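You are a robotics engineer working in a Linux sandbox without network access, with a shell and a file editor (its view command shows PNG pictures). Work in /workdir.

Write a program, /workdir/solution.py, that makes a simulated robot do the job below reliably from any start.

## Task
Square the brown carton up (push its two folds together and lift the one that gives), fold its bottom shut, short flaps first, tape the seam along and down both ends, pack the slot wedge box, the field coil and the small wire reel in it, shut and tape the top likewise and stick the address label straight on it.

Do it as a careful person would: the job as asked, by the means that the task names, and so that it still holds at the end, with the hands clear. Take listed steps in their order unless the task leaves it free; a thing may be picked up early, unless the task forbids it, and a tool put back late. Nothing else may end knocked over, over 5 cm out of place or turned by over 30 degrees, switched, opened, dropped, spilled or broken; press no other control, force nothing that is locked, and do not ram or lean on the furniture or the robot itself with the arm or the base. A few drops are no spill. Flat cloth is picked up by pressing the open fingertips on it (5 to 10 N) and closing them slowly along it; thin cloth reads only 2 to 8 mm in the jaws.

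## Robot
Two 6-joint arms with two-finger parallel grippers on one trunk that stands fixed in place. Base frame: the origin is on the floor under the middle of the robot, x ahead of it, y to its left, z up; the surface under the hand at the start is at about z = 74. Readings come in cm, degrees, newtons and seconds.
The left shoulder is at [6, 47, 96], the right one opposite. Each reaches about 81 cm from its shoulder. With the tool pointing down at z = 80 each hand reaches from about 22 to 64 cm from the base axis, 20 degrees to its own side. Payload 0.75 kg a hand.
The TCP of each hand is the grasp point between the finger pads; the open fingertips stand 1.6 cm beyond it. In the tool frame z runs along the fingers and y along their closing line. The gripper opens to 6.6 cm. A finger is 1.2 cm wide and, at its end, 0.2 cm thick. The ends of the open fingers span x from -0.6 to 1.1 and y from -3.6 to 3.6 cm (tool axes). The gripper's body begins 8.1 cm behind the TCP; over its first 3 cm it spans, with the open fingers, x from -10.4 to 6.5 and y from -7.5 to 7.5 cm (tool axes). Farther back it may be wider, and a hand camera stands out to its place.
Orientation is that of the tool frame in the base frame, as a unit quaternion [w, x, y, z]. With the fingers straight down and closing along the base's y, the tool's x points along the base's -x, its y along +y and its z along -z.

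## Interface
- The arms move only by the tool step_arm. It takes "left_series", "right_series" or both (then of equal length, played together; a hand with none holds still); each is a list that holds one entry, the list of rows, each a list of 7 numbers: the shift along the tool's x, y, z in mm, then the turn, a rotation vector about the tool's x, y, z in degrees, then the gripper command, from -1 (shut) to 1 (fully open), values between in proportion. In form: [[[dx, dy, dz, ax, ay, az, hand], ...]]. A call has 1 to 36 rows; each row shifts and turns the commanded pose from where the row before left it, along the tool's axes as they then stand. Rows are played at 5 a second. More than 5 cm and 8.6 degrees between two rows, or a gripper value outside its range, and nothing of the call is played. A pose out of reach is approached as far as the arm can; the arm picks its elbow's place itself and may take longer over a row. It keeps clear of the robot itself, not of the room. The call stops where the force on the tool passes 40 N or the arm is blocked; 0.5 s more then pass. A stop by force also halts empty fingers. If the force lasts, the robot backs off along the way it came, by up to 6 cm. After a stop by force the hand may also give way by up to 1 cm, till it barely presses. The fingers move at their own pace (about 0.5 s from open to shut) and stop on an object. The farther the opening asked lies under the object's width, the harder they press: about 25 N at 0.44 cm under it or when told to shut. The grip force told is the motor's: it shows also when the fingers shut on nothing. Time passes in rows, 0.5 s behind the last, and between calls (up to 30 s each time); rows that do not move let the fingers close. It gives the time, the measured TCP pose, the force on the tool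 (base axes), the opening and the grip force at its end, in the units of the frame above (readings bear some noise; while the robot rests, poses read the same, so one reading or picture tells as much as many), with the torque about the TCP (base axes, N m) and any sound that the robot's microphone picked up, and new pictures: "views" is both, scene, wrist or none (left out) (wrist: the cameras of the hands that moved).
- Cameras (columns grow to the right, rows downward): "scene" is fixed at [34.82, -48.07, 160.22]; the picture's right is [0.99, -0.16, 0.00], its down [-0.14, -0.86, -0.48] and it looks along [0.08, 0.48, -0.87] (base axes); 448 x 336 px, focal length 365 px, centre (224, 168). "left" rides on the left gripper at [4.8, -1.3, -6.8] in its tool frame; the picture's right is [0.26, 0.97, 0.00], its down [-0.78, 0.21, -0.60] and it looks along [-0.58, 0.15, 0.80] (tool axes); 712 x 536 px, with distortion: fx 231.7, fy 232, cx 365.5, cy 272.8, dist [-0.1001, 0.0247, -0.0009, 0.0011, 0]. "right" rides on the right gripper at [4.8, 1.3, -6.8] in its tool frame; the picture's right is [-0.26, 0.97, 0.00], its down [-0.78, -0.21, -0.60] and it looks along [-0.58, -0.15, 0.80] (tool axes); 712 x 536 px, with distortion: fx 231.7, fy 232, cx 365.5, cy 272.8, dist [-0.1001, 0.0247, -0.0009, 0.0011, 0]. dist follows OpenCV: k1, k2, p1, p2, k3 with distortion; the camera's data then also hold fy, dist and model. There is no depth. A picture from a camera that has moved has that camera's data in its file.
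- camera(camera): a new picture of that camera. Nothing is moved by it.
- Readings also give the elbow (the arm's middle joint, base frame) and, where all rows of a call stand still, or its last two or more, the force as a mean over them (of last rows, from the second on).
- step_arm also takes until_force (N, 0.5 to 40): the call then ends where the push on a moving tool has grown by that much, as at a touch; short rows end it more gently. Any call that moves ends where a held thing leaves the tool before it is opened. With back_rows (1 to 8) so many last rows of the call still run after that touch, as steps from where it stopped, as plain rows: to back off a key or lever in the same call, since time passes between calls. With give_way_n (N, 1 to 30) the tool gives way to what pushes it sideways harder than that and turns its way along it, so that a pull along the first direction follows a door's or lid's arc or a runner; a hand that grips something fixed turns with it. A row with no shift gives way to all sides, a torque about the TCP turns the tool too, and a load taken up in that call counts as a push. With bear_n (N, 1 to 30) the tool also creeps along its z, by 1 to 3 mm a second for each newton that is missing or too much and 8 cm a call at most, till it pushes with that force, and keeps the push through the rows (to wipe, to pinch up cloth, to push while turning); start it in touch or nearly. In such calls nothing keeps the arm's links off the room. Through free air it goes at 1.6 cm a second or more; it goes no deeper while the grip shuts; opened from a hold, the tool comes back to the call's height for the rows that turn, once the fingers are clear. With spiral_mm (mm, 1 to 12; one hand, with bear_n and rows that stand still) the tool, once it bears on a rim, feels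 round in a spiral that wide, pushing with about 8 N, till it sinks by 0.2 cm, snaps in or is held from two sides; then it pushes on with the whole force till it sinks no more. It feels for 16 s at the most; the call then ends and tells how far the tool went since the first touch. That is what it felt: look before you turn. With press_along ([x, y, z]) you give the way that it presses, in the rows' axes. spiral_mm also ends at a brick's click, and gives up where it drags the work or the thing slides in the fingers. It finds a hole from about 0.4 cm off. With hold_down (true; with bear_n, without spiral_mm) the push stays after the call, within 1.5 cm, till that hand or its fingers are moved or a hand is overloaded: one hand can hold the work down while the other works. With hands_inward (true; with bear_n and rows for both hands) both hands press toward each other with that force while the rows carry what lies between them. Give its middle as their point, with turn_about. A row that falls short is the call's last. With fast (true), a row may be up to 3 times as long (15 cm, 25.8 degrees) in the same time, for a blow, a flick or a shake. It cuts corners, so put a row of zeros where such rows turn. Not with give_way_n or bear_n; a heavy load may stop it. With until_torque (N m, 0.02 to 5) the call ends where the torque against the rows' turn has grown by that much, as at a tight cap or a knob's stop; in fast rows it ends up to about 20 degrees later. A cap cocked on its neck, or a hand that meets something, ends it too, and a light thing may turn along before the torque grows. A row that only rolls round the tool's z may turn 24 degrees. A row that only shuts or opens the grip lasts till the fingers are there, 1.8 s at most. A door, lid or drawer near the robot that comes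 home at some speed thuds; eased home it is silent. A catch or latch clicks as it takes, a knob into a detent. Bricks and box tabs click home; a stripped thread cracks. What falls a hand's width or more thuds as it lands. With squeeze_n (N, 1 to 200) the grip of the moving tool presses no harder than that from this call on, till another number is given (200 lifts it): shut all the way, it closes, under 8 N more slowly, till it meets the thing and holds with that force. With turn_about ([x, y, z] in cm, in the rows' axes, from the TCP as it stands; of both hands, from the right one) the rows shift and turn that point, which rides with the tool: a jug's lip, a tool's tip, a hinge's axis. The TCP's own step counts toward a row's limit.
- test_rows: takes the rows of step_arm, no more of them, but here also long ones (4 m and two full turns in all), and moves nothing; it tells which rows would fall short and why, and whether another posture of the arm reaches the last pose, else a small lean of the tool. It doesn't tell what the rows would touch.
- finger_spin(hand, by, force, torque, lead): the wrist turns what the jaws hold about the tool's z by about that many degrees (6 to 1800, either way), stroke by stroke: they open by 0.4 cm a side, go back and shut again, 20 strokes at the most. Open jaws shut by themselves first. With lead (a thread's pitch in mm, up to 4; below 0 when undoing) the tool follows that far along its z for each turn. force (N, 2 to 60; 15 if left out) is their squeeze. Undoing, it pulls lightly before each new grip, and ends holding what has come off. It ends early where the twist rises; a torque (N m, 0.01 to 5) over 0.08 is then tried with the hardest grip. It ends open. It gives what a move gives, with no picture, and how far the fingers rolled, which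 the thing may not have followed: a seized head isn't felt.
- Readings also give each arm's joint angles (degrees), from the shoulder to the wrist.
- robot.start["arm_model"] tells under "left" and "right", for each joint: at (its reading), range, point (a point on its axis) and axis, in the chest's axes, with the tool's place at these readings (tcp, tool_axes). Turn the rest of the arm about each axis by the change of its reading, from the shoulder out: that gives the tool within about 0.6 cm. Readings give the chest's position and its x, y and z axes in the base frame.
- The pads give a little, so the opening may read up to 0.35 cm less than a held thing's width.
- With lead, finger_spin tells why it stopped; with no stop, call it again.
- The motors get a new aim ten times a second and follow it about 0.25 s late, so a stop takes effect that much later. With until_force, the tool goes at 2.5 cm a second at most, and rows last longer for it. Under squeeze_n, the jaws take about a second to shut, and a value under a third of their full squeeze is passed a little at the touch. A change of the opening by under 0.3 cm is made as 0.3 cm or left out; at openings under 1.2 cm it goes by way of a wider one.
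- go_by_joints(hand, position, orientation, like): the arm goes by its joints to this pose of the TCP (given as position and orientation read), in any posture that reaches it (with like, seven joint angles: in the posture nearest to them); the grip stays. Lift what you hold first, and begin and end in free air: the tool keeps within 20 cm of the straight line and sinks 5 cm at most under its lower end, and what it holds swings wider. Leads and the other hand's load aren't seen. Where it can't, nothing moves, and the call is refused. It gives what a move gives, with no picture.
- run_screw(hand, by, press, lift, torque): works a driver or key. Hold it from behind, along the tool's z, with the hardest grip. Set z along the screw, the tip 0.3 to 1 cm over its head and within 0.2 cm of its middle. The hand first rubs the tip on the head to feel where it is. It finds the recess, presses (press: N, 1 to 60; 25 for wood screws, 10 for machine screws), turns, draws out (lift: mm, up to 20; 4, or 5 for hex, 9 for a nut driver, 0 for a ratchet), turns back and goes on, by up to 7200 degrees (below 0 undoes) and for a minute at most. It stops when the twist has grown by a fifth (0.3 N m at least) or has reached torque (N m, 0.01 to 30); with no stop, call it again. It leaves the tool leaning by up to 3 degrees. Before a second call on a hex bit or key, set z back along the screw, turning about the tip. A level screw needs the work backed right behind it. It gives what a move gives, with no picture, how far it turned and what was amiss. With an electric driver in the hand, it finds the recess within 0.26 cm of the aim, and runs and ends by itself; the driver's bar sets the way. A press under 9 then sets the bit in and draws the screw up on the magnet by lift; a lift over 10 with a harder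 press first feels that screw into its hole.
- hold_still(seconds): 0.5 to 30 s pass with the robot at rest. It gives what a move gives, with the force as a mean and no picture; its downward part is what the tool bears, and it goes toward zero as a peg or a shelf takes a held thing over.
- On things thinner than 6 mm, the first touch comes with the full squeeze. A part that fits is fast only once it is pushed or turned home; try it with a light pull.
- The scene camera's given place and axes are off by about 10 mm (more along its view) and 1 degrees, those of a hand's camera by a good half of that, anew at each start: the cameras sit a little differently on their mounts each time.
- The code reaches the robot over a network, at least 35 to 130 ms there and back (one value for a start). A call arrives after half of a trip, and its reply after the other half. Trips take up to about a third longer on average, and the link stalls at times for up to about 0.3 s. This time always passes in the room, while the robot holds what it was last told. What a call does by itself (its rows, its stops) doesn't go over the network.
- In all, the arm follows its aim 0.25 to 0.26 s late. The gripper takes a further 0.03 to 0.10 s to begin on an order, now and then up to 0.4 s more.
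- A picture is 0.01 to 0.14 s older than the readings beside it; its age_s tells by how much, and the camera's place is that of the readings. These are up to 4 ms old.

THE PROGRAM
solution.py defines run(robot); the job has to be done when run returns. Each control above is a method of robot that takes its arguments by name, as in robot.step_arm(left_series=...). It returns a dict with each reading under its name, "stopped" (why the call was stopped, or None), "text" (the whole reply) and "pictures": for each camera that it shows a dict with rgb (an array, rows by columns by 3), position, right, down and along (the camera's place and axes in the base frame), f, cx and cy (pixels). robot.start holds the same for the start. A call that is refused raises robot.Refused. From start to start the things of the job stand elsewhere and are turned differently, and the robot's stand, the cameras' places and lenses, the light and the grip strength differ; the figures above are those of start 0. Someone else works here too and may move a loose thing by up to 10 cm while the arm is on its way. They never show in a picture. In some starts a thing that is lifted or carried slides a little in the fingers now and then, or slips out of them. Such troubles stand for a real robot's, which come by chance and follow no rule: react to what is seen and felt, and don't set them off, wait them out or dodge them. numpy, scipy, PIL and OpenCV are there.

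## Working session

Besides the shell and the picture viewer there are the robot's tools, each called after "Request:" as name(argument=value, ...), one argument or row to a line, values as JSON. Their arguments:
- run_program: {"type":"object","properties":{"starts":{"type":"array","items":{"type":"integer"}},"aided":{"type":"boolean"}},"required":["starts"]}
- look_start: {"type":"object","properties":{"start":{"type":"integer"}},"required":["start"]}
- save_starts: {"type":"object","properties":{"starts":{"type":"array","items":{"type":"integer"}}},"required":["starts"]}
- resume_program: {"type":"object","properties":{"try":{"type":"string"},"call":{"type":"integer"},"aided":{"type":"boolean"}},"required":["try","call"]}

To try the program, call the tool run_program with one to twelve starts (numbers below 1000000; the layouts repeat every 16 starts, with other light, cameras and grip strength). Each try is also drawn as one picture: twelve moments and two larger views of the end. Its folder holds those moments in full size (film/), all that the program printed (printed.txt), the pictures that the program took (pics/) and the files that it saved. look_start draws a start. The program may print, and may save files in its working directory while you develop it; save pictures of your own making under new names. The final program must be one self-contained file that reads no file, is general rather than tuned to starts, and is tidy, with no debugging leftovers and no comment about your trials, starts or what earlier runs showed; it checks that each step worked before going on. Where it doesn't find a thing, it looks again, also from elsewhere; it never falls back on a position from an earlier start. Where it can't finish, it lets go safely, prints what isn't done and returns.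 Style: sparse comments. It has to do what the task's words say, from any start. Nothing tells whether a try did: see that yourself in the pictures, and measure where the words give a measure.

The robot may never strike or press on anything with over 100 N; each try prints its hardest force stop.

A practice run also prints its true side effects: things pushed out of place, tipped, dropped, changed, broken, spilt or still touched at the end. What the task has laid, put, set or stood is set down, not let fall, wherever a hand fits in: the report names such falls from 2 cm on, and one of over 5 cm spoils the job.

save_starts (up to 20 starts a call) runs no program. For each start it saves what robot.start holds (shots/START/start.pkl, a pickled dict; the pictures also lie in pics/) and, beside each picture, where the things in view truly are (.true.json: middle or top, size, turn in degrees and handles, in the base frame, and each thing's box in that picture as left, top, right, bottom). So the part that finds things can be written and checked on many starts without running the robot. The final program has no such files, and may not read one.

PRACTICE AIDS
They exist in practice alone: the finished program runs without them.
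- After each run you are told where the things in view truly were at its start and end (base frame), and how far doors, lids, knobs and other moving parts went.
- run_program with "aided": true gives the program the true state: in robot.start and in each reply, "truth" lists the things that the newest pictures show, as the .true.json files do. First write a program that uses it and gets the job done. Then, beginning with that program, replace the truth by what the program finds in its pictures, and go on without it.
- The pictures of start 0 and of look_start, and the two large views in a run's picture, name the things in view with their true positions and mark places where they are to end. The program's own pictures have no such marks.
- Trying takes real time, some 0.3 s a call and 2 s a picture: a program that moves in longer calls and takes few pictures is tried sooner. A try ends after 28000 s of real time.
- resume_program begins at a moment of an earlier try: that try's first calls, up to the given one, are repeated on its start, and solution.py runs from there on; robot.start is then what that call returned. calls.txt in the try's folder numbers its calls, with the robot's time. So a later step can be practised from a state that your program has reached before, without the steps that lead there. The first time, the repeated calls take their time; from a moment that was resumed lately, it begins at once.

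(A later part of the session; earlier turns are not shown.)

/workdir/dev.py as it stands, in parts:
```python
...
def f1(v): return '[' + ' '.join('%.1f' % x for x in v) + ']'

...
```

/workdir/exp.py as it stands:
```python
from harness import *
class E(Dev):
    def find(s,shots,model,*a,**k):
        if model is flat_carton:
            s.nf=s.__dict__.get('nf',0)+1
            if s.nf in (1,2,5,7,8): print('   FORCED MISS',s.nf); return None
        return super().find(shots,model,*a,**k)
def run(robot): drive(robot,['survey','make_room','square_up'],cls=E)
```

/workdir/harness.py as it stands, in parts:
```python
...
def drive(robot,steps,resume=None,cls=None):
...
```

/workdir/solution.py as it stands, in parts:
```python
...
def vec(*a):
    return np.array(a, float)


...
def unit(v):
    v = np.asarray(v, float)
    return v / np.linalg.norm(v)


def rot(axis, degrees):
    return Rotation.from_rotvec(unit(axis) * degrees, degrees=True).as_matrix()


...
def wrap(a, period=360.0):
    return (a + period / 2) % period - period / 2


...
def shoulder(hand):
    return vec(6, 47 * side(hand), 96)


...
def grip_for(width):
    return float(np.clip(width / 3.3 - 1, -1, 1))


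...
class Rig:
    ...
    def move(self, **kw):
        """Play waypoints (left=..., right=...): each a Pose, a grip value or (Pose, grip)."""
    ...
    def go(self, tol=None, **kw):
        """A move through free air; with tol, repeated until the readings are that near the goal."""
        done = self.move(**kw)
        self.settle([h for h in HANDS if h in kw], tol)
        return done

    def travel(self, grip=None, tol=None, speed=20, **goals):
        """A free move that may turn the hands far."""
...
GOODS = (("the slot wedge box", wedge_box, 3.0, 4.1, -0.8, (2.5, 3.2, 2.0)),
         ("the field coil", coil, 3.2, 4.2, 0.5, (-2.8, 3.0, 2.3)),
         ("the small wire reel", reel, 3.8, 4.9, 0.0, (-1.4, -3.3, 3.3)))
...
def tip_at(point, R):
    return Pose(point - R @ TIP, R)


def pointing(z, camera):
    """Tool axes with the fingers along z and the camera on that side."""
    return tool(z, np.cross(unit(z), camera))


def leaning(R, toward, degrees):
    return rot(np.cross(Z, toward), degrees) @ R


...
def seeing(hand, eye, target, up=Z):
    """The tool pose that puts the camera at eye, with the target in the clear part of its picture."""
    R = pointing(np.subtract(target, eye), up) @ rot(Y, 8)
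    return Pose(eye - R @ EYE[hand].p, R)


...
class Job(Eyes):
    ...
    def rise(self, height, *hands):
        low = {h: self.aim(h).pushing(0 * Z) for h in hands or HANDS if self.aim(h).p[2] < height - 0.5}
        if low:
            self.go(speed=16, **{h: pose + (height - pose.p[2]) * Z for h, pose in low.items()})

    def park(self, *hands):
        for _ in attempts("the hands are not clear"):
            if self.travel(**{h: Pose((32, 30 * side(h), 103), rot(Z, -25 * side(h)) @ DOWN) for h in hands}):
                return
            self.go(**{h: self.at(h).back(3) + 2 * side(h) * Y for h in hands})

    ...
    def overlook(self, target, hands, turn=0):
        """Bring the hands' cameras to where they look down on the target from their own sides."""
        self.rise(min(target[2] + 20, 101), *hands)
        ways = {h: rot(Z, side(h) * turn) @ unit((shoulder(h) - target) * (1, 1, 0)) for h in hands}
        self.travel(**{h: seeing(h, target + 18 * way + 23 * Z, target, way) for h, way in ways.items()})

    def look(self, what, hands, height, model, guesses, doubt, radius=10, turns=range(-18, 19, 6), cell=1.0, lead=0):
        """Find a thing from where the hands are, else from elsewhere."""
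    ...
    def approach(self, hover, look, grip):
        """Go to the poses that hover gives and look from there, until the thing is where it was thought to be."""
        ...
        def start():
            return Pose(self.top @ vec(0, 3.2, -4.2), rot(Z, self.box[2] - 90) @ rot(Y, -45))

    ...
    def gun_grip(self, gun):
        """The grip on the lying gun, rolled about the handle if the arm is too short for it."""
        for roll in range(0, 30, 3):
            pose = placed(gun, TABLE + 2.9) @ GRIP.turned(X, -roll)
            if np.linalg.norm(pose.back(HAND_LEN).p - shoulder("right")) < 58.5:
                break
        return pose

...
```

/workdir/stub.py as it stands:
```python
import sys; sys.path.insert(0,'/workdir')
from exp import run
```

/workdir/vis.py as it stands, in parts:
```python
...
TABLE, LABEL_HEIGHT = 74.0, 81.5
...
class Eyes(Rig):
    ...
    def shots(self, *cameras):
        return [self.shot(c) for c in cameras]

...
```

View /workdir/tmp/a.png

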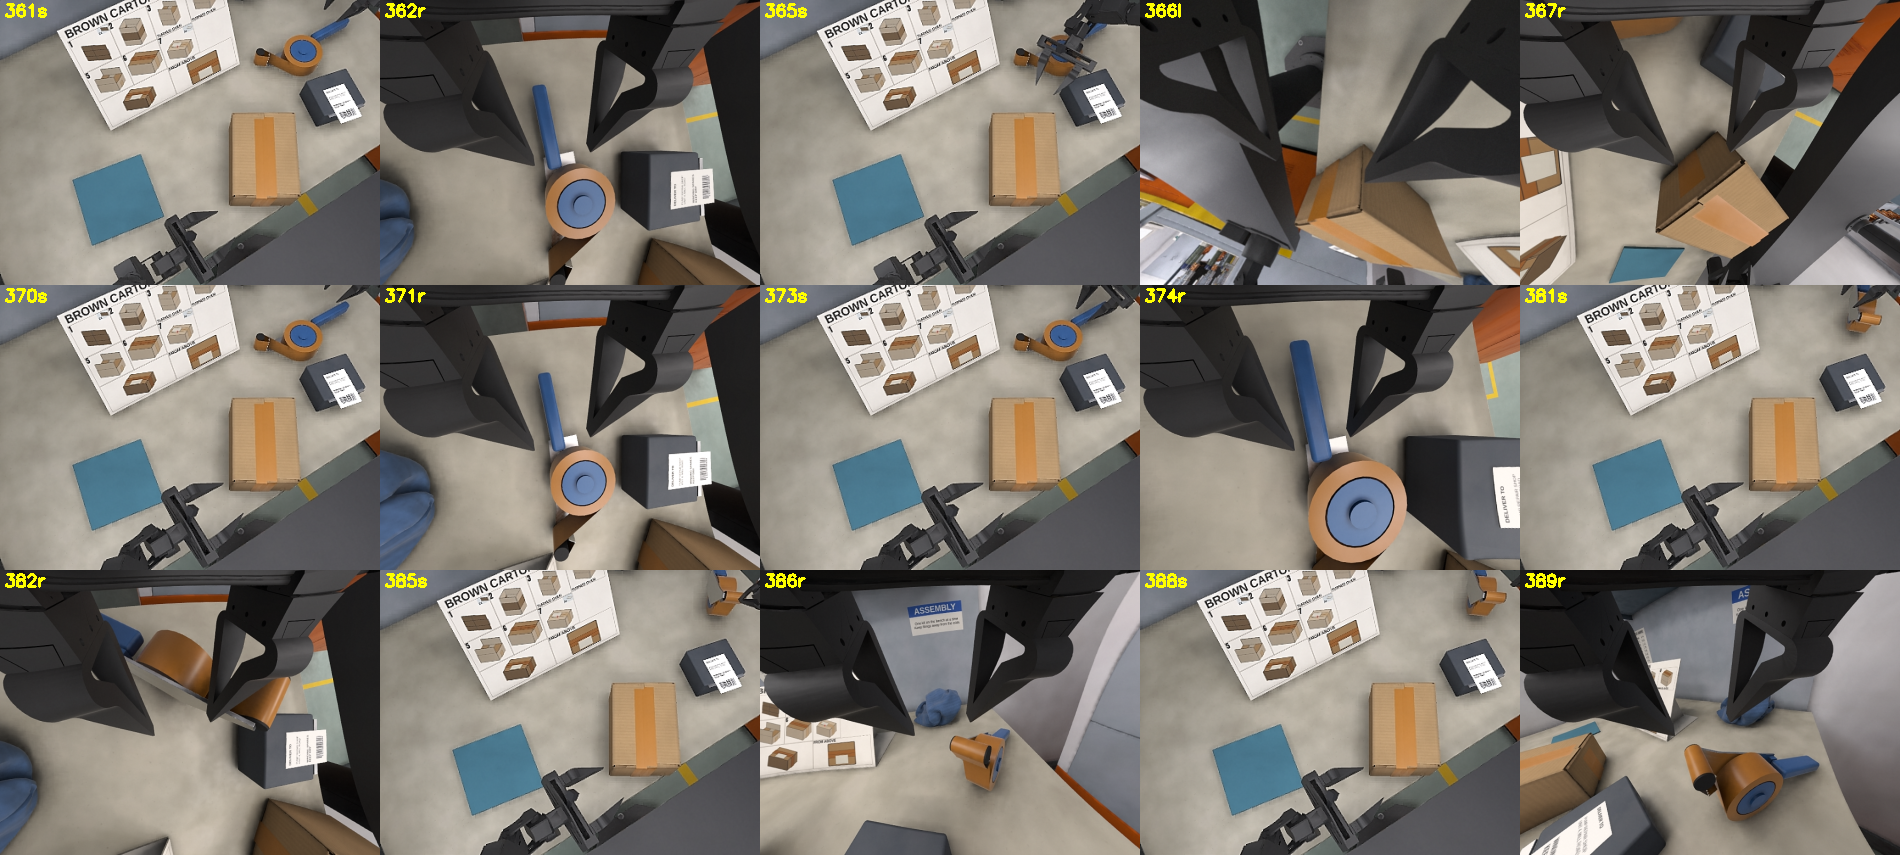

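```bash
cd /workdir && python3 tapes.py 096 93 93; python3 tapes.py 096 213 213; python3 tapes.py 096 99 99; sed -n '/def tape_sign/,/^class Outline/p' vis.py; sed -n '/^def disc/,/^# ------.*looking/p' vis.py; sed -n '/    def match(self, shots/,$p' vis.py; sed -n 1,5p vis.py; sed -n '/^def table_tone/,/^class Shot/p' vis.py | tail -22
```

```text
93 {'bottom': [158, 214], 'top': [404, 456]}
213 {'bottom': [175], 'top': [367]}
99 {'bottom': [187], 'top': [368]}
    def tape_sign(self, top, place):
        """How much warmer in tone the middle of the seam is at that place than the card on both sides."""
        flat = place[2] == 0
        if (self.pose.p - top @ place) @ (Z if flat else top.R[:, 0] * np.sign(place[0])) < 2:
            return 0.0
        tones = []
        for across in ((-1.4, -0.8, 0.8, 1.4), (-5.5, -4.5, 4.5, 5.5)):
            points = [[place + n * Y + d * (X if flat else Z) for n in across] for d in (-0.3, 0, 0.3)]
            uv = self.project(top @ points)
            card = self.read("card", uv) > 0.5
            tones.append(np.median(self.read("warm", uv)[card]) if card.sum() > 4 else np.nan)
        return float(np.nan_to_num(tones[0] - tones[1]))


class Outline:
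def disc(x, y, z, radius):
    a = np.radians(np.arange(0, 360, 20))
    return np.column_stack([x + radius * np.cos(a), y + radius * np.sin(a), np.full(len(a), z)])


def drum(x, y, low, high, radius):
    a, b = disc(x, y, low, radius), disc(x, y, high, radius)
    return [a, b] + [np.array([a[i - 1], a[i], b[i], b[i - 1]]) for i in range(len(a))]


def plate(x0, x1, y0, y1, z):
    return np.array([[x0, y0, z], [x1, y0, z], [x1, y1, z], [x0, y1, z]])


def posed(frame, *parts):
    return [([frame @ f for f in faces], colour, hidden) for faces, colour, hidden in parts]


def board(v):
    return posed(placed(v, TABLE), ([plate(-8.7, 8.7, -9.15, 9.15, 0.5)], "teal", "hidden"))


def feeder(v):
    """About the middle of its label, x from the label's free end toward the feeder's back."""
    return posed(placed(v, LABEL_HEIGHT), ([plate(-5, 5, -3, 3, 0)], "white", "none"),
                 (cuboid((-2, -6, -7.5), (9.2, 6, -0.1)), "slate", "white"))


def gun_at(frame):
    """Its x runs toward the nose, its z along the roll's axle."""
    return posed(frame, (drum(3.55, 0.88, -2.3, 2.2, 5.4), "orange", "hidden"),
                 ([disc(3.55, 0.88, 2.3, 3.6)], "blue", "hidden"),
                 (cuboid((-15, -2.62, -1.35), (-2.6, -0.72, 1.35)), "blue", "hidden"))


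def lying_gun(v):
    return gun_at(placed(v, TABLE + 2.9))


def wedge_box(v, floor):
    """The last value tells whether it stands on its narrow side."""
    half, high = (1.5, 4.2) if v[3] else (2.1, 3.0)
    return posed(placed(v, floor + high), ([plate(-4.25, 4.25, -half, -0.45 * half, 0)], "green", "hidden"),
                 ([plate(-4.25, 4.25, -0.45 * half, half, 0)], "white", "hidden"))


def coil(v, floor):
    top = disc(0, 0, 0, 0.9) @ rot(Z, 10)
    return posed(placed(v, floor + 3.2), ([top + np.sign(top.round(3)) * (1.7, 1.2, 0)], "cream", "hidden"))


def reel(v, floor):
    return posed(placed(v, floor + 3.8), ([disc(0, 0, 0, 2.6)], "coal", "none"),
                 ([plate(-1.4, 1.4, -0.5, 0.5, 0)], "white", "none"))


def label_at(frame):
    return posed(frame, ([plate(-5, 5, -3, 3, 0)], "white", "hidden"))


# ---------------------------------------------------------------- looking
    def match(self, shots, model, guesses, doubt, radius, turns, cell, lead=0):
        """The fit from the best of the guesses; the first one has a lead over the others."""
        for shot in shots:
            shot.correct(shot.effect @ self.errors.mean)
        rough = [s for s in shots if np.trace(s.effect @ self.errors.spread @ s.effect.T) > 12]
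        found = [search([s for s in shots if s not in rough] or shots, model, guess, radius, turns, cell)
                 for guess in np.atleast_2d(np.array(guesses, float))]
        values = found[np.argmax([score + lead * (i == 0) for i, (score, _) in enumerate(found)])][1]
        for shot in rough:
            align(shot, model, values)
        fit = Fit(self.errors, shots, model, values, doubt, reach=2.5 * cell)
        self.report(fit, model)
        return fit

    def best_fit(self, shots, model, starts, *how):
        fits = []
        for start in starts:
            for shot in shots:
                shot.correct(shot.effect @ self.errors.mean)
            fits.append(Fit(self.errors, shots, model, start, *how))
        fit = max(fits, key=lambda fit: fit.grade)
        self.report(fit, model)
        return fit

    def find(self, shots, *how):
        """The model's values as the shots show them, or None."""
        fit = self.match(shots, *how)
        if (fit.grade < 0.6 and fit.clearest < 0.68) or fit.count < 15:
            return None
        return fit.keep() if fit.grade > 0.75 and fit.surprise < 8 + 7 * len(shots) else fit.values

    def report(self, fit, model):
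        pass
from core import *
from copy import copy
from itertools import product

TABLE, LABEL_HEIGHT = 74.0, 81.5
    return vec(*usual[:2], np.median(s[:, 2])) if len(s) > 150 else usual


COLOURS = {
    "card": lambda w, g, l: ramp(w, 0.12, 0.28) * ramp(g, -0.16, -0.1),
    "orange": lambda w, g, l: ramp(w, 0.2, 0.5) * ramp(g, -0.16, -0.1),
    "blue": lambda w, g, l: ramp(-w, 0.3, 0.5) * ramp(-g, -0.1, -0.05),
    "teal": lambda w, g, l: ramp(-w, 0.2, 0.5) * ramp(g, 0.02, 0.08) * ramp(-g, -0.3, -0.2),
    "green": lambda w, g, l: ramp(g, 0.17, 0.3),
    "cream": lambda w, g, l: ramp(w + 0.3 * l, 0.02, 0.11) * ramp(l, -0.2, -0.05) * ramp(-w, -0.35, -0.25),
    "white": lambda w, g, l: ramp(l - 1.5 * w, 0.08, 0.28) * ramp(w, -0.35, -0.22),
    "slate": lambda w, g, l: ramp(-l, 0.3, 0.6) * ramp(-w, -0.05, 0.05) * ramp(w, -0.55, -0.4),
    "dark": lambda w, g, l: ramp(-l, 0.55, 1.05),
    "coal": lambda w, g, l: ramp(-l, 0.45, 0.85) * ramp(w, -0.55, -0.38) * ramp(-w, -0.4, -0.2),
    "warm": lambda w, g, l: w,
    "none": lambda w, g, l: np.zeros_like(l),
    "hidden": lambda w, g, l: (((l < -0.75) & (w < 0.17) & (w > -0.4))
                               | ((l < -0.35) & (w < -0.07) & (w > -0.25))).astype(np.float32),
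}


class Shot(View):
```

```bash
cd /workdir && sed -n '/^class Shot/,/    def tape_sign/p' vis.py; sed -n '/^def search/,/^def align/p' vis.py; sed -n '/^class Fit/,/^def placed/p' vis.py; sed -n '/^class Eyes/,/    def learn_mount/p' vis.py; python3 - <<'EOF'
import cv2,numpy as np
ims=[]
for st,ns in ((213,(366,367)),(93,(157,158)),(93,(403,404))):
    for n,c in zip(ns,('left','right')):
        im=cv2.imread('/workdir/runs/096_start%d/pics/%03d_%s.png'%(st,n,c))[::-1,::-1]; im=cv2.resize(np.ascontiguousarray(im[230:520,190:540]),(525,435),interpolation=cv2.INTER_CUBIC); cv2.putText(im,'%d/%d'%(st,n),(4,20),0,.6,(0,255,255),2); ims.append(im)
cv2.imwrite('/workdir/tmp/a.png',np.vstack([np.hstack(ims[0::2]),np.hstack(ims[1::2])]))
EOF
```

```text
class Shot(View):
    """A view whose colours are taken against the table's and whose place a fit may correct."""

    def __init__(self, pic, white, effect, play, pivot=None):
        super().__init__(pic)
        self.told, self.maps, self.effect, self.play = self.pose, {}, effect, play
        self.pivot = self.pose.p if pivot is None else pivot
        tone = tones(self.rgb)
        self.white = table_tone(self, tone, white)
        self.tone = tone - self.white
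        self.correct(np.zeros(6))

    def correct(self, slip):
        self.slip, self.pose = np.array(slip, float), slipped(self.told, slip, self.pivot)

    def map(self, name):
        if name not in self.maps:
            self.maps[name] = COLOURS[name](*np.moveaxis(self.tone, 2, 0))
        return self.maps[name]

    def read(self, name, pixels, outside=0.0):
        uv = np.clip(pixels, -1e4, 1e4).astype(np.float32)
        return cv2.remap(self.map(name), uv[..., 0], uv[..., 1], cv2.INTER_LINEAR, borderValue=outside)

    def tape_sign(self, top, place):
def search(shots, model, values, radius, turns, cell):
    """The place (values[:3]: x, y, turn) within radius where the model's outline fits the views best."""
    grid = np.stack(np.meshgrid(*[np.arange(-int(radius / cell), radius / cell + 0.01) * cell] * 2, [0]), -1).reshape(-1, 3)
    best = (-np.inf, values)
    for turn in turns:
        tried = values + np.eye(len(values))[2] * turn
        score = -0.02 * np.linalg.norm(grid, axis=1) ** 2 / radius - 0.005 * abs(turn)
        for shot, (faces, colour, hidden) in product(shots, model(tried)):
            line = Outline(shot, faces, 2 * cell)
            if len(line.t):
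                uv = shot.project(line.points(faces) + grid[:, None])
                gap = line.normal * (0.8 * cell * line.scale[:, None] + 1)
                clear = 1 - np.maximum(shot.read(hidden, uv - gap, 1.0), shot.read(hidden, uv + gap, 1.0))
                edge = shot.read(colour, uv - gap) - shot.read(colour, uv + gap)
                score = score + (clear * (edge - 0.2)) @ line.share
        if score.max() > best[0]:
            best = (score.max(), tried + np.pad(grid[score.argmax(), :2], (0, len(values) - 2)))
    return best


def align(shot, model, values):
class Fit:
    """A model laid on some shots. Kept, it also teaches the calibration."""

    def __init__(self, errors, shots, model, values, doubt, expected=None, reach=2.0):
        self.errors, self.shots = errors, shots
        self.effect = np.vstack([s.effect for s in shots])
        self.slips = self.effect @ errors.mean
        self.spread = self.effect @ errors.spread @ self.effect.T + np.diag(np.concatenate([s.play for s in shots]) ** 2)
        self.values, self.grades, self.left = refine(shots, model, values, values if expected is None else expected,
                                                     doubt, self.slips, self.spread, reach)
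        self.change = np.concatenate([s.slip for s in shots]) - self.slips
        self.surprise = self.change @ np.linalg.solve(self.spread, self.change)
        self.count = self.grades[:, 0].sum()
        self.grade = self.count / max(self.grades[:, 1].sum(), 1)
        self.clearest = np.max(self.grades[:, 0] / np.maximum(self.grades[:, 1], 40))

    def keep(self):
        gain = self.errors.spread @ self.effect.T @ np.linalg.inv(self.spread)
        self.errors.mean = self.errors.mean + gain @ self.change
        self.errors.spread = self.errors.spread - gain @ (self.spread - self.left) @ gain.T
        return self.values


# ---------------------------------------------------------------- shapes

LONG, WIDE, HIGH, FLAP = 10.67, 7.67, 5.06, 7.6


def placed(values, z=0.0):
class Eyes(Rig):
    def __init__(self, robot):
        super().__init__(robot)
        self.white = {}

    def shot(self, camera, pic=None):
        pic = pic or self.robot.camera(camera=camera)["pictures"][camera]
        if camera == "scene":
            shot = Shot(pic, self.white.get(camera), np.eye(6, 42), np.full(6, 0.02))
        else:
            hand = self.read(camera)
            effect = self.errors.on_camera(camera, hand, vec(*pic["position"]))
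            shot = Shot(pic, self.white.get(camera), effect + self.errors.on_tool(camera, self.joints(camera)),
                        vec(0.15, 0.15, 0.15, 0.35, 0.35, 0.35), hand.p)
        self.white.setdefault(camera, shot.white)
        shot.correct(shot.effect @ self.errors.mean)
        return shot

    def shots(self, *cameras):
        return [self.shot(c) for c in cameras]

    def learn_mount(self, hand, shot):
```

View /workdir/tmp/a.png

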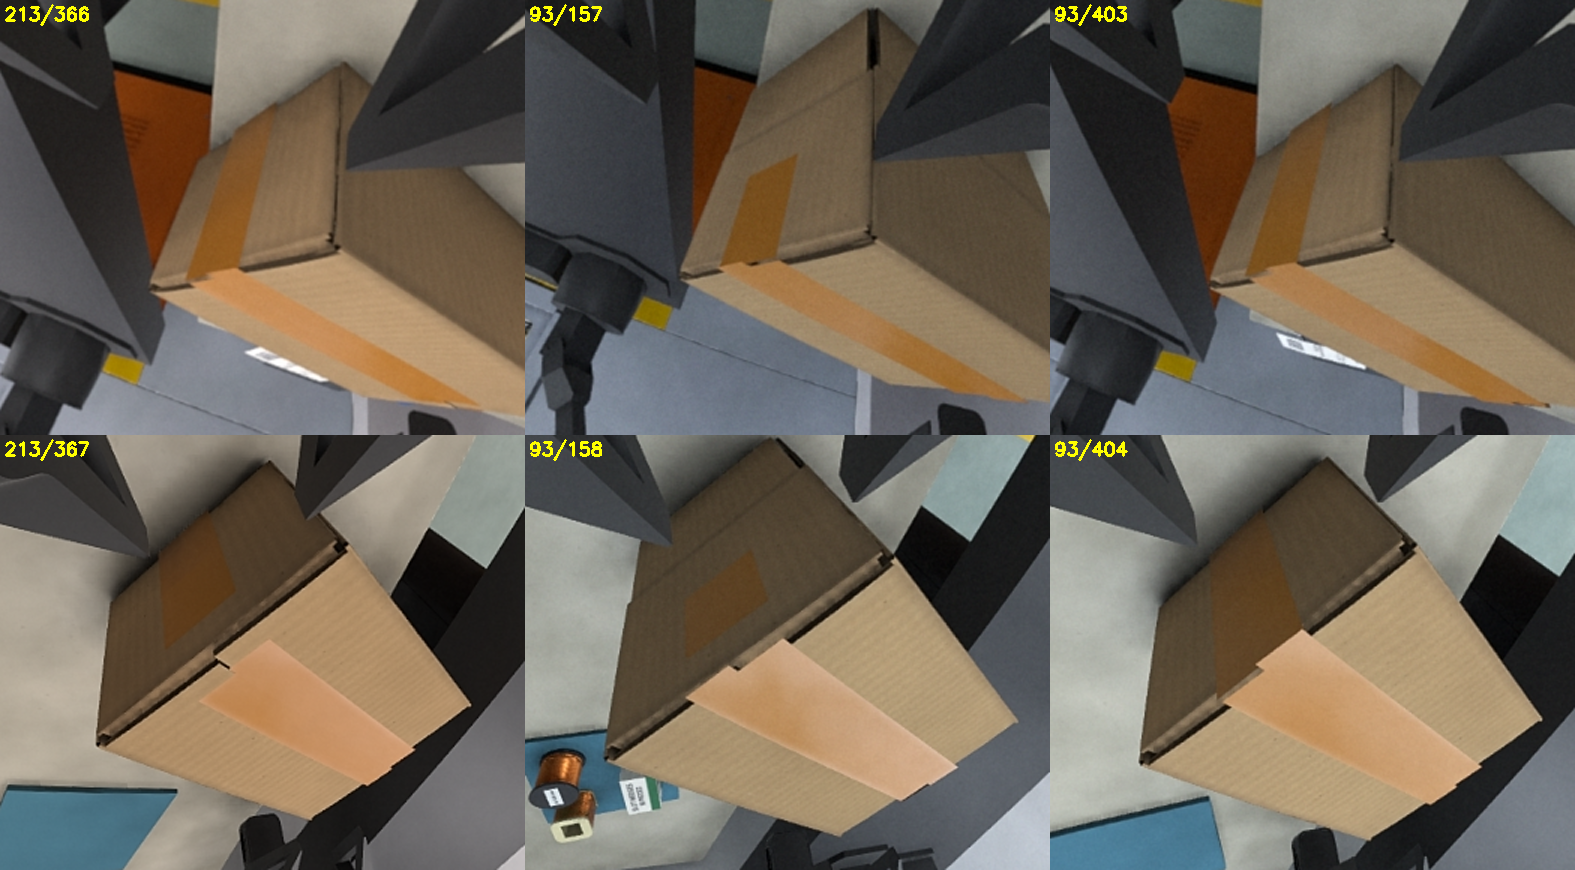

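```bash
cd /workdir && sed -n '/^class Outline/,/    def match/p' vis.py && cat > e097.py <<'EOF'
from harness import *
class E(Dev):
    def truth_of(s,name,hand):
        s.shots('scene',hand); t=s.robot.truth[name]; print('   LANDED',name,'#%d'%s.robot.n,f1(t['centre']),'yaw %.0f tilt %.0f'%(t['yaw'],t['tilt']),t.get('handles'),flush=True); return t
    def views(s,name,hand):
        t=s.truth_of(name,hand); c=vec(*t['centre'])
        if c[2]<70: return t
        try:
            s.overlook(vec(*c[:2],TABLE+3),[hand]); t=s.truth_of(name,hand)
            way=unit((shoulder(hand)-c)*(1,1,0)); s.travel(**{hand:seeing(hand,c+3*way+(20 if hand=='left' else 26)*Z,c,-way if hand=='right' else way)}); s.truth_of(name,hand)
        except Failed as e: print('   no view',e)
        return t
    def drops(s):
        k=int(abs(s.robot.start['left_position'][0]*100+s.robot.start['right_position'][1]*100)); rng=np.random.default_rng(k)
        for name,model,height,width,along,place in GOODS:
            def grip():
                v=s.goods[name]; way=Y if model is reel else rot(Z,90+wrap(v[2]-90,180))[:,0]
                return tip_at(vec(v[0],v[1],TABLE+0.6+height-1.8)+along*way,leaning(pointing(-Z,way),way,25))
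            def see(): s.goods[name]=s.look(name,['left'],TABLE+3,lambda v: model(v,TABLE+.6),s.goods[name],(3,3,10,0),11,cell=.5)
            try:
                s.rise(TABLE+18,'left'); s.approach(lambda: dict(left=grip()+10*Z),see,1); s.go(left=grip()+4*Z,tol=.3); s.go(left=grip(),speed=6); s.move(left=-1,rest=3)
            except Failed as e: print('   skip',e); continue
            h=rng.uniform(6,17); s.move(left=[grip()+h*Z,(grip()+20*Z,grip_for(width+.6))]); print('   drop from %.0f'%h); s.move(left=1,rest=4); s.views(name[4:],'left')
        s.park('left')
        for n in range(3):
            s.approach(lambda: dict(right=s.gun_grip(s.gun)+11*Z),s.see_gun,0.5); g=s.gun_grip(s.gun); s.go(right=g+4*Z,tol=.3); s.go(right=g,speed=6,tol=.3); s.move(right=-1,rest=3,squeeze_n=200)
            h=rng.uniform(8,18); s.move(right=g+h*Z,speed=8); print('   gun drop from %.0f'%h)
            s.move(right=g+20*Z,squeeze_n=float(rng.uniform(1.5,5)),rest=4); print('   width',s.width('right')); s.move(right=.5,rest=4,squeeze_n=200); s.rise(104,'right')
            t=s.views('blue tape gun','right')
            if t['tilt']>10: break
            s.gun=vec(*t['centre'][:2],t['yaw'])
def run(robot): drive(robot,['survey','drops'],cls=E)
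EOF
cp e097.py exp.py; cp stub.py solution.py
```

```text
class Outline:
    """Points along the border that some faces of one colour have in a view."""

    def __init__(self, shot, faces, step):
        corners = np.concatenate(faces)
        a = np.arange(len(corners))
        starts = np.cumsum([0] + [len(f) for f in faces])
        b = np.concatenate([np.roll(a[i:j], -1) for i, j in zip(starts, starts[1:])])
        lengths = np.linalg.norm(corners[a] - corners[b], axis=1)
        count = np.ceil(lengths / step + 1e-6).astype(int)
        self.a, self.b = np.repeat(a, count), np.repeat(b, count)
        self.t = np.concatenate([(np.arange(n) + 0.5) / n for n in count])[:, None]
        rim = shot.project(self.points(faces, self.t - 0.5 / np.repeat(count, count)[:, None]))
        mask = np.zeros(shot.rgb.shape[:2], np.uint8)
        for i, j in zip(starts, starts[1:]):
            ring = rim[(self.a >= i) & (self.a < j)]
            cv2.fillPoly(mask, [np.int32(np.clip(ring, -3000, 3000) * 8)], 255, shift=3)
        points = self.points(faces)
        uv = shot.project(points)
        along = shot.project(self.points(faces, self.t + 0.01)) - uv
        normal = along[:, ::-1] * (1, -1) / (np.linalg.norm(along, axis=1, keepdims=True) + 1e-9)
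        probe = np.float32(np.clip(uv[:, None] + normal[:, None] * vec(-2.5, 2.5)[:, None], -1e4, 1e4))
        one, other = cv2.remap(mask, probe[..., 0], probe[..., 1], cv2.INTER_NEAREST).T > 0
        depth = (shot.pose.inv() @ points)[:, 2]
        keep = (one != other) & (depth > 2) & np.all((uv > 5) & (uv < vec(*mask.shape[::-1]) - 6), 1)
        self.normal = (normal * np.where(one, 1, -1)[:, None])[keep]
        self.a, self.b, self.t, self.uv = self.a[keep], self.b[keep], self.t[keep], uv[keep]
        self.share = np.repeat(lengths / count / step, count)[keep]
        self.scale = shot.K[0, 0] / np.linalg.norm(points[keep] - shot.pose.p, axis=1)

    def points(self, faces, t=None):
        corners, t = np.concatenate(faces), self.t if t is None else t
        return corners[self.a] * (1 - t) + corners[self.b] * t

    def match(self, shot, colour, reach, hidden):
```

Request:
run_program(
  starts=[76,77,69,70,73],
  aided=true,
)

```text
start 76: the program ran to its end; ended at 115 s after 89 calls; force stops 0; side effects: pk wedges was dropped, not set down; pk coil was dropped, not set down; pk reel was dropped, not set down; slot wedge box was let fall 16 cm into its place; field coil was let fall 8 cm into its place; small wire reel was let fall 8 cm into its place; picture: runs/097_start76/film.png
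truly, at the start (base frame, cm): brown carton middle [42.1, 7.0, 74.2], turned -70.0 degrees; slot wedge box middle [41.7, 33.4, 76.1], turned -77.0 degrees; brown carton inside top [37.9, 5.5, 81.8], turned -70.0 degrees; field coil middle [49.4, 40.0, 76.2], turned -77.0 degrees; small wire reel middle [51.5, 30.5, 76.5], turned -77.0 degrees; address label middle [34.7, -29.2, 81.5], turned -90.0 degrees; packing board middle [46.3, 34.4, 74.3], turned -77.0 degrees; brown carton back bottom flap middle [38.8, -10.1, 75.1], turned to 0.0 degrees (shut 90.0, open 0.0); brown carton front bottom flap middle [33.8, 4.0, 74.2], turned to 0.0 degrees (shut 90.0, open 0.0); brown carton left bottom flap middle [33.1, 7.0, 74.8], turned to 0.0 degrees (shut 90.0, open 0.0); brown carton left top flap middle [49.1, 12.7, 74.8], turned to 0.0 degrees (shut 90.0, open 0.0); brown carton left wall middle [41.1, 9.9, 74.8], turned to 2.0 degrees (shut 90.0, open 0.0); brown carton back wall middle [47.2, -7.1, 75.1], turned to 178.0 degrees (shut 90.0, open 0.0); brown carton front top flap middle [50.5, 10.0, 74.2], turned to 0.0 degrees (shut 90.0, open 0.0); label feeder middle [38.0, -29.2, 77.7], turned -90.0 degrees; brown carton back top flap middle [55.6, -4.1, 75.1], turned to 0.0 degrees (shut 90.0, open 0.0)
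truly, at the end (base frame, cm): brown carton middle [42.1, 7.0, 74.2], turned -70.0 degrees; slot wedge box middle [41.8, 33.3, 76.1], turned -77.0 degrees; brown carton inside top [37.9, 5.5, 81.8], turned -70.0 degrees; field coil middle [49.2, 40.1, 76.2], turned -76.0 degrees; small wire reel middle [51.4, 30.6, 76.5], turned -77.0 degrees; address label middle [34.7, -29.2, 81.5], turned -90.0 degrees; blue tape gun middle [52.4, -66.1, 76.4], turned 172.0 degrees; packing board middle [46.3, 34.4, 74.3], turned -77.0 degrees; brown carton left wall middle [41.1, 9.9, 74.8], turned to 2.0 degrees (shut 90.0, open 0.0); brown carton left bottom flap middle [33.1, 7.0, 74.8], turned to 0.0 degrees (shut 90.0, open 0.0); brown carton left top flap middle [49.1, 12.7, 74.8], turned to 0.0 degrees (shut 90.0, open 0.0); brown carton front bottom flap middle [33.8, 4.0, 74.2], turned to 0.0 degrees (shut 90.0, open 0.0); label feeder middle [38.0, -29.2, 77.7], turned -90.0 degrees; brown carton front top flap middle [50.5, 10.0, 74.2], turned to 0.0 degrees (shut 90.0, open 0.0)
truly, parts that move: brown carton back bottom flap turns from 90 (shut) to 0 (open) degrees: 0 at the start, 0 to 0 on the way, 0 at the end; brown carton front bottom flap turns from 90 (shut) to 0 (open) degrees: 0 at the start, 0 to 0 on the way, 0 at the end; brown carton left bottom flap turns from 90 (shut) to 0 (open) degrees: 0 at the start, 0 to 0 on the way, 0 at the end; brown carton left top flap turns from 90 (shut) to 0 (open) degrees: 0 at the start, 0 to 0 on the way, 0 at the end; brown carton left wall turns from 90 (shut) to 0 (open) degrees: 2 at the start, 2 to 2 on the way, 2 at the end; brown carton back wall turns from 90 (shut) to 0 (open) degrees: 178 at the start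, 178 to 178 on the way, 178 at the end; brown carton front top flap turns from 90 (shut) to 0 (open) degrees: 0 at the start, 0 to 0 on the way, 0 at the end; brown carton back top flap turns from 90 (shut) to 0 (open) degrees: 0 at the start, 0 to 0 on the way, 0 at the end

start 77: the program ran to its end; ended at 144 s after 110 calls; force stops 1, the hardest at 40 N; side effects: pk wedges was dropped, not set down; pk coil was dropped, not set down; pk reel was dropped, not set down; slot wedge box was let fall 11 cm into its place; field coil was let fall 10 cm into its place; small wire reel was let fall 9 cm into its place; picture: runs/097_start77/film.png
truly, at the start (base frame, cm): brown carton middle [44.2, 6.5, 74.2], turned -94.0 degrees; slot wedge box middle [41.1, 31.1, 76.1], turned -72.0 degrees; brown carton inside top [39.8, 6.8, 81.8], turned -94.0 degrees; field coil middle [48.1, 38.5, 76.2], turned -72.0 degrees; small wire reel middle [51.2, 29.2, 76.5], turned -72.0 degrees; address label middle [34.0, -30.5, 81.5], turned -77.0 degrees; packing board middle [45.6, 32.6, 74.3], turned -72.0 degrees; brown carton left bottom flap middle [36.0, 10.2, 74.8], turned to 0.0 degrees (shut 90.0, open 0.0); brown carton left wall middle [44.4, 9.5, 74.8], turned to 2.0 degrees (shut 90.0, open 0.0); brown carton front bottom flap middle [35.4, 7.2, 74.2], turned to 0.0 degrees (shut 90.0, open 0.0); brown carton back bottom flap middle [34.2, -7.7, 75.1], turned to 0.0 degrees (shut 90.0, open 0.0); brown carton left top flap middle [52.9, 8.8, 74.8], turned to 0.0 degrees (shut 90.0, open 0.0); brown carton right bottom flap middle [34.3, -10.8, 74.4], turned to -0.0 degrees (shut 90.0, open 0.0); brown carton back wall middle [43.0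, -8.4, 75.1], turned to 178.0 degrees (shut 90.0, open 0.0); brown carton front top flap middle [53.1, 5.8, 74.2], turned to 0.0 degrees (shut 90.0, open 0.0); brown carton right wall middle [42.8, -11.5, 74.4], turned to 2.0 degrees (shut 90.0, open 0.0)
truly, at the end (base frame, cm): brown carton middle [44.2, 6.5, 74.2], turned -94.0 degrees; slot wedge box middle [41.3, 30.8, 76.1], turned -71.0 degrees; brown carton inside top [39.8, 6.8, 81.8], turned -94.0 degrees; field coil middle [48.0, 38.3, 76.2], turned -71.0 degrees; small wire reel middle [50.9, 29.2, 76.5], turned -72.0 degrees; address label middle [34.0, -30.5, 81.5], turned -77.0 degrees; blue tape gun middle [57.9, -52.7, 76.9], turned 93.0 degrees; label feeder middle [37.2, -29.7, 77.7], turned -77.0 degrees; packing board middle [45.6, 32.6, 74.3], turned -72.0 degrees; brown carton left bottom flap middle [36.0, 10.2, 74.8], turned to 0.0 degrees (shut 90.0, open 0.0); brown carton front bottom flap middle [35.4, 7.2, 74.2], turned to 0.0 degrees (shut 90.0, open 0.0); brown carton left wall middle [44.4, 9.5, 74.8], turned to 2.0 degrees (shut 90.0, open 0.0); brown carton left top flap middle [52.9, 8.8, 74.8], turned to 0.0 degrees (shut 90.0, open 0.0); brown carton front top flap middle [53.1, 5.8, 74.2], turned to 0.0 degrees (shut 90.0, open 0.0)
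truly, parts that move: brown carton left bottom flap turns from 90 (shut) to 0 (open) degrees: 0 at the start, 0 to 0 on the way, 0 at the end; brown carton left wall turns from 90 (shut) to 0 (open) degrees: 2 at the start, 2 to 2 on the way, 2 at the end; brown carton front bottom flap turns from 90 (shut) to 0 (open) degrees: 0 at the start, 0 to 0 on the way, 0 at the end; brown carton back bottom flap turns from 90 (shut) to 0 (open) degrees: 0 at the start, 0 to 0 on the way, 0 at the end; brown carton left top flap turns from 90 (shut) to 0 (open) degrees: 0 at the start, 0 to 0 on the way, 0 at the end; brown carton right bottom flap turns from 90 (shut) to 0 (open) degrees: -0 at the start, -0 to -0 on the way, -0 at the end; brown carton back wall turns from 90 (shut) to 0 (open) degrees: 178 at the start, 178 to 178 on the way, 178 at the end; brown carton front top flap turns from 90 (shut) to 0 (open) degrees: 0 at the start, 0 to 0 on the way, 0 at the end

start 69: the program ran to its end; ended at 143 s after 107 calls; force stops 3, the hardest at 40 N; side effects: pk reel was dropped, not set down; slot wedge box was let fall 3 cm into its place; field coil was let fall 4 cm into its place; small wire reel was let fall 8 cm into its place; picture: runs/097_start69/film.png
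truly, at the start (base frame, cm): brown carton middle [41.8, 6.2, 74.2], turned -79.0 degrees; slot wedge box middle [42.3, 30.9, 76.1], turned -99.0 degrees; brown carton inside top [37.5, 5.4, 81.8], turned -79.0 degrees; field coil middle [52.0, 34.2, 76.2], turned -99.0 degrees; small wire reel middle [50.4, 24.5, 76.5], turned -99.0 degrees; address label middle [36.5, -31.8, 81.5], turned -102.0 degrees; packing board middle [47.0, 30.1, 74.3], turned -99.0 degrees; brown carton back bottom flap middle [36.0, -10.2, 75.1], turned to 0.0 degrees (shut 90.0, open 0.0); brown carton front bottom flap middle [33.1, 4.5, 74.2], turned to 0.0 degrees (shut 90.0, open 0.0); brown carton left bottom flap middle [32.9, 7.5, 74.8], turned to 0.0 degrees (shut 90.0, open 0.0); brown carton back wall middle [44.7, -8.5, 75.1], turned to 178.0 degrees (shut 90.0, open 0.0); brown carton left wall middle [41.3, 9.2, 74.8], turned to 2.0 degrees (shut 90.0, open 0.0); brown carton left top flap middle [49.6, 10.8, 74.8], turned to 0.0 degrees (shut 90.0, open 0.0); brown carton back top flap middle [53.4, -6.8, 75.1], turned to 0.0 degrees (shut 90.0, open 0.0); brown carton front top flap middle [50.6, 7.9, 74.2], turned to 0.0 degrees (shut 90.0, open 0.0); label feeder middle [39.7, -32.5, 77.7], turned -102.0 degrees
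truly, at the end (base frame, cm): brown carton middle [41.8, 6.2, 74.2], turned -79.0 degrees; slot wedge box middle [42.3, 30.9, 76.1], turned -99.0 degrees; brown carton inside top [37.5, 5.4, 81.8], turned -79.0 degrees; field coil middle [51.7, 34.0, 76.2], turned -99.0 degrees; small wire reel middle [50.1, 24.6, 76.5], turned -99.0 degrees; address label middle [36.5, -31.8, 81.5], turned -102.0 degrees; blue tape gun middle [64.5, -52.5, 76.9], turned 104.0 degrees; label feeder middle [39.7, -32.5, 77.7], turned -102.0 degrees; packing board middle [47.0, 30.1, 74.3], turned -99.0 degrees; brown carton left bottom flap middle [32.9, 7.5, 74.8], turned to 0.0 degrees (shut 90.0, open 0.0); brown carton left wall middle [41.3, 9.2, 74.8], turned to 2.0 degrees (shut 90.0, open 0.0); brown carton front bottom flap middle [33.1, 4.5, 74.2], turned to 0.0 degrees (shut 90.0, open 0.0); brown carton left top flap middle [49.6, 10.8, 74.8], turned to 0.0 degrees (shut 90.0, open 0.0); brown carton front top flap middle [50.6, 7.9, 74.2], turned to 0.0 degrees (shut 90.0, open 0.0); blue work t-shirt middle [91.8, -39.1, 78.6], its own corners (two of the hem, then the upper outer ends) [[101.7, -43.4, 74.2], [98.5, -41.6, 74.1], [101.5, -35.2, 77.0], [101.5, -36.6, 74.4]], the middle of its top edge [86.0, -36.9, 81.8], 12% lying open
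truly, parts that move: brown carton back bottom flap turns from 90 (shut) to 0 (open) degrees: 0 at the start, 0 to 0 on the way, 0 at the end; brown carton front bottom flap turns from 90 (shut) to 0 (open) degrees: 0 at the start, 0 to 0 on the way, 0 at the end; brown carton left bottom flap turns from 90 (shut) to 0 (open) degrees: 0 at the start, 0 to 0 on the way, 0 at the end; brown carton back wall turns from 90 (shut) to 0 (open) degrees: 178 at the start, 178 to 178 on the way, 178 at the end; brown carton left wall turns from 90 (shut) to 0 (open) degrees: 2 at the start, 2 to 2 on the way, 2 at the end; brown carton left top flap turns from 90 (shut) to 0 (open) degrees: 0 at the start, 0 to 0 on the way, 0 at the end; brown carton back top flap turns from 90 (shut) to 0 (open) degrees: 0 at the start, 0 to 0 on the way, 0 at the end; brown carton front top flap turns from 90 (shut) to 0 (open) degrees: 0 at the start, 0 to 0 on the way, 0 at the end

start 70: the program ran to its end; ended at 141 s after 108 calls; force stops 2, the hardest at 40 N; side effects: pk coil was dropped, not set down; pk reel was dropped, not set down; field coil was let fall 15 cm into its place; small wire reel was let fall 11 cm into its place; picture: runs/097_start70/film.png
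truly, at the start (base frame, cm): brown carton middle [41.5, 6.7, 74.2], turned -86.0 degrees; slot wedge box middle [41.9, 33.3, 76.1], turned -100.0 degrees; brown carton inside top [37.0, 6.4, 81.8], turned -86.0 degrees; field coil middle [51.5, 36.6, 76.2], turned -100.0 degrees; small wire reel middle [49.9, 26.9, 76.5], turned -100.0 degrees; address label middle [34.7, -29.9, 81.5], turned -114.0 degrees; packing board middle [46.6, 32.5, 74.3], turned -100.0 degrees; brown carton back bottom flap middle [33.6, -8.8, 75.1], turned to 0.0 degrees (shut 90.0, open 0.0); brown carton back wall middle [42.4, -8.3, 75.1], turned to 178.0 degrees (shut 90.0, open 0.0); brown carton front bottom flap middle [32.6, 6.1, 74.2], turned to 0.0 degrees (shut 90.0, open 0.0); brown carton left bottom flap middle [32.8, 9.1, 74.8], turned to 0.0 degrees (shut 90.0, open 0.0); brown carton left wall middle [41.3, 9.7, 74.8], turned to 2.0 degrees (shut 90.0, open 0.0); brown carton back top flap middle [51.3, -7.7, 75.1], turned to 0.0 degrees (shut 90.0, open 0.0); brown carton left top flap middle [49.8, 10.3, 74.8], turned to 0.0 degrees (shut 90.0, open 0.0); label feeder middle [37.7, -31.2, 77.7], turned -114.0 degrees; brown carton front top flap middle [50.3, 7.3, 74.2], turned to 0.0 degrees (shut 90.0, open 0.0)
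truly, at the end (base frame, cm): brown carton middle [41.5, 6.7, 74.2], turned -86.0 degrees; slot wedge box middle [44.9, 34.7, 76.1], turned -99.0 degrees; brown carton inside top [37.0, 6.4, 81.8], turned -86.0 degrees; field coil middle [51.4, 36.3, 76.2], turned -100.0 degrees; small wire reel middle [49.9, 27.1, 76.5], turned -100.0 degrees; address label middle [34.7, -29.9, 81.5], turned -114.0 degrees; blue tape gun middle [69.7, -55.5, 76.9], turned 95.0 degrees; packing board middle [46.6, 32.5, 74.3], turned -100.0 degrees; brown carton left bottom flap middle [32.8, 9.1, 74.8], turned to 0.0 degrees (shut 90.0, open 0.0); brown carton left wall middle [41.3, 9.7, 74.8], turned to 2.0 degrees (shut 90.0, open 0.0); label feeder middle [37.7, -31.2, 77.7], turned -114.0 degrees; brown carton front bottom flap middle [32.6, 6.1, 74.2], turned to 0.0 degrees (shut 90.0, open 0.0); brown carton left top flap middle [49.8, 10.3, 74.8], turned to 0.0 degrees (shut 90.0, open 0.0); blue work t-shirt middle [91.9, -39.1, 78.6], its own corners (two of the hem, then the upper outer ends) [[101.7, -43.4, 74.2], [98.5, -41.6, 74.1], [101.6, -35.1, 77.0], [101.5, -36.6, 74.4]], the middle of its top edge [86.0, -36.9, 81.8], 12% lying open; brown carton front top flap middle [50.3, 7.3, 74.2], turned to 0.0 degrees (shut 90.0, open 0.0)
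truly, parts that move: brown carton back bottom flap turns from 90 (shut) to 0 (open) degrees: 0 at the start, 0 to 0 on the way, 0 at the end; brown carton back wall turns from 90 (shut) to 0 (open) degrees: 178 at the start, 178 to 178 on the way, 178 at the end; brown carton front bottom flap turns from 90 (shut) to 0 (open) degrees: 0 at the start, 0 to 0 on the way, 0 at the end; brown carton left bottom flap turns from 90 (shut) to 0 (open) degrees: 0 at the start, 0 to 0 on the way, 0 at the end; brown carton left wall turns from 90 (shut) to 0 (open) degrees: 2 at the start, 2 to 2 on the way, 2 at the end; brown carton back top flap turns from 90 (shut) to 0 (open) degrees: 0 at the start, 0 to 0 on the way, 0 at the end; brown carton left top flap turns from 90 (shut) to 0 (open) degrees: 0 at the start, 0 to 0 on the way, 0 at the end; brown carton front top flap turns from 90 (shut) to 0 (open) degrees: 0 at the start, 0 to 0 on the way, 0 at the end

start 73: the program ran to its end; ended at 152 s after 114 calls; force stops 6, the hardest at 49 N; side effects: pk wedges was dropped, not set down; pk coil was dropped, not set down; pk reel was dropped, not set down; slot wedge box was let fall 9 cm into its place; field coil was let fall 9 cm into its place; small wire reel was let fall 7 cm into its place; picture: runs/097_start73/film.png
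truly, at the start (base frame, cm): brown carton middle [45.4, 7.6, 74.2], turned -81.0 degrees; slot wedge box middle [41.5, 34.0, 76.1], turned -99.0 degrees; brown carton inside top [40.9, 6.9, 81.8], turned -81.0 degrees; field coil middle [51.1, 37.4, 76.2], turned -99.0 degrees; small wire reel middle [49.6, 27.7, 76.5], turned -99.0 degrees; address label middle [35.3, -31.1, 81.5], turned -56.0 degrees; packing board middle [46.2, 33.3, 74.3], turned -99.0 degrees; brown carton left bottom flap middle [36.5, 9.3, 74.8], turned to 0.0 degrees (shut 90.0, open 0.0); brown carton left wall middle [44.9, 10.6, 74.8], turned to 2.0 degrees (shut 90.0, open 0.0); brown carton back bottom flap middle [38.8, -8.6, 75.1], turned to 0.0 degrees (shut 90.0, open 0.0); brown carton front bottom flap middle [36.6, 6.2, 74.2], turned to 0.0 degrees (shut 90.0, open 0.0); brown carton left top flap middle [53.3, 11.9, 74.8], turned to 0.0 degrees (shut 90.0, open 0.0); brown carton back wall middle [47.6, -7.2, 75.1], turned to 178.0 degrees (shut 90.0, open 0.0); brown carton front top flap middle [54.1, 8.9, 74.2], turned to 0.0 degrees (shut 90.0, open 0.0); label feeder middle [38.1, -29.3, 77.7], turned -56.0 degrees; brown carton back top flap middle [56.4, -5.9, 75.1], turned to 0.0 degrees (shut 90.0, open 0.0)
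truly, at the end (base frame, cm): brown carton middle [45.4, 7.6, 74.2], turned -81.0 degrees; slot wedge box middle [41.6, 33.9, 76.1], turned -99.0 degrees; brown carton inside top [40.9, 6.9, 81.8], turned -81.0 degrees; field coil middle [51.1, 37.5, 76.2], turned -99.0 degrees; small wire reel middle [49.7, 27.6, 76.5], turned -99.0 degrees; address label middle [35.3, -31.1, 81.5], turned -56.0 degrees; blue tape gun middle [58.8, -51.2, 76.9], turned 82.0 degrees; packing board middle [46.2, 33.3, 74.3], turned -99.0 degrees; label feeder middle [38.1, -29.3, 77.7], turned -56.0 degrees; brown carton left bottom flap middle [36.5, 9.3, 74.8], turned to 0.0 degrees (shut 90.0, open 0.0); brown carton left wall middle [44.9, 10.6, 74.8], turned to 2.0 degrees (shut 90.0, open 0.0); brown carton front bottom flap middle [36.6, 6.2, 74.2], turned to 0.0 degrees (shut 90.0, open 0.0); brown carton left top flap middle [53.3, 11.9, 74.8], turned to 0.0 degrees (shut 90.0, open 0.0); brown carton front top flap middle [54.1, 8.9, 74.2], turned to 0.0 degrees (shut 90.0, open 0.0)
truly, parts that move: brown carton left bottom flap turns from 90 (shut) to 0 (open) degrees: 0 at the start, 0 to 0 on the way, 0 at the end; brown carton left wall turns from 90 (shut) to 0 (open) degrees: 2 at the start, 2 to 2 on the way, 2 at the end; brown carton back bottom flap turns from 90 (shut) to 0 (open) degrees: 0 at the start, 0 to 0 on the way, 0 at the end; brown carton front bottom flap turns from 90 (shut) to 0 (open) degrees: 0 at the start, 0 to 0 on the way, 0 at the end; brown carton left top flap turns from 90 (shut) to 0 (open) degrees: 0 at the start, 0 to 0 on the way, 0 at the end; brown carton back wall turns from 90 (shut) to 0 (open) degrees: 178 at the start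, 178 to 178 on the way, 178 at the end; brown carton front top flap turns from 90 (shut) to 0 (open) degrees: 0 at the start, 0 to 0 on the way, 0 at the end; brown carton back top flap turns from 90 (shut) to 0 (open) degrees: 0 at the start, 0 to 0 on the way, 0 at the end
```

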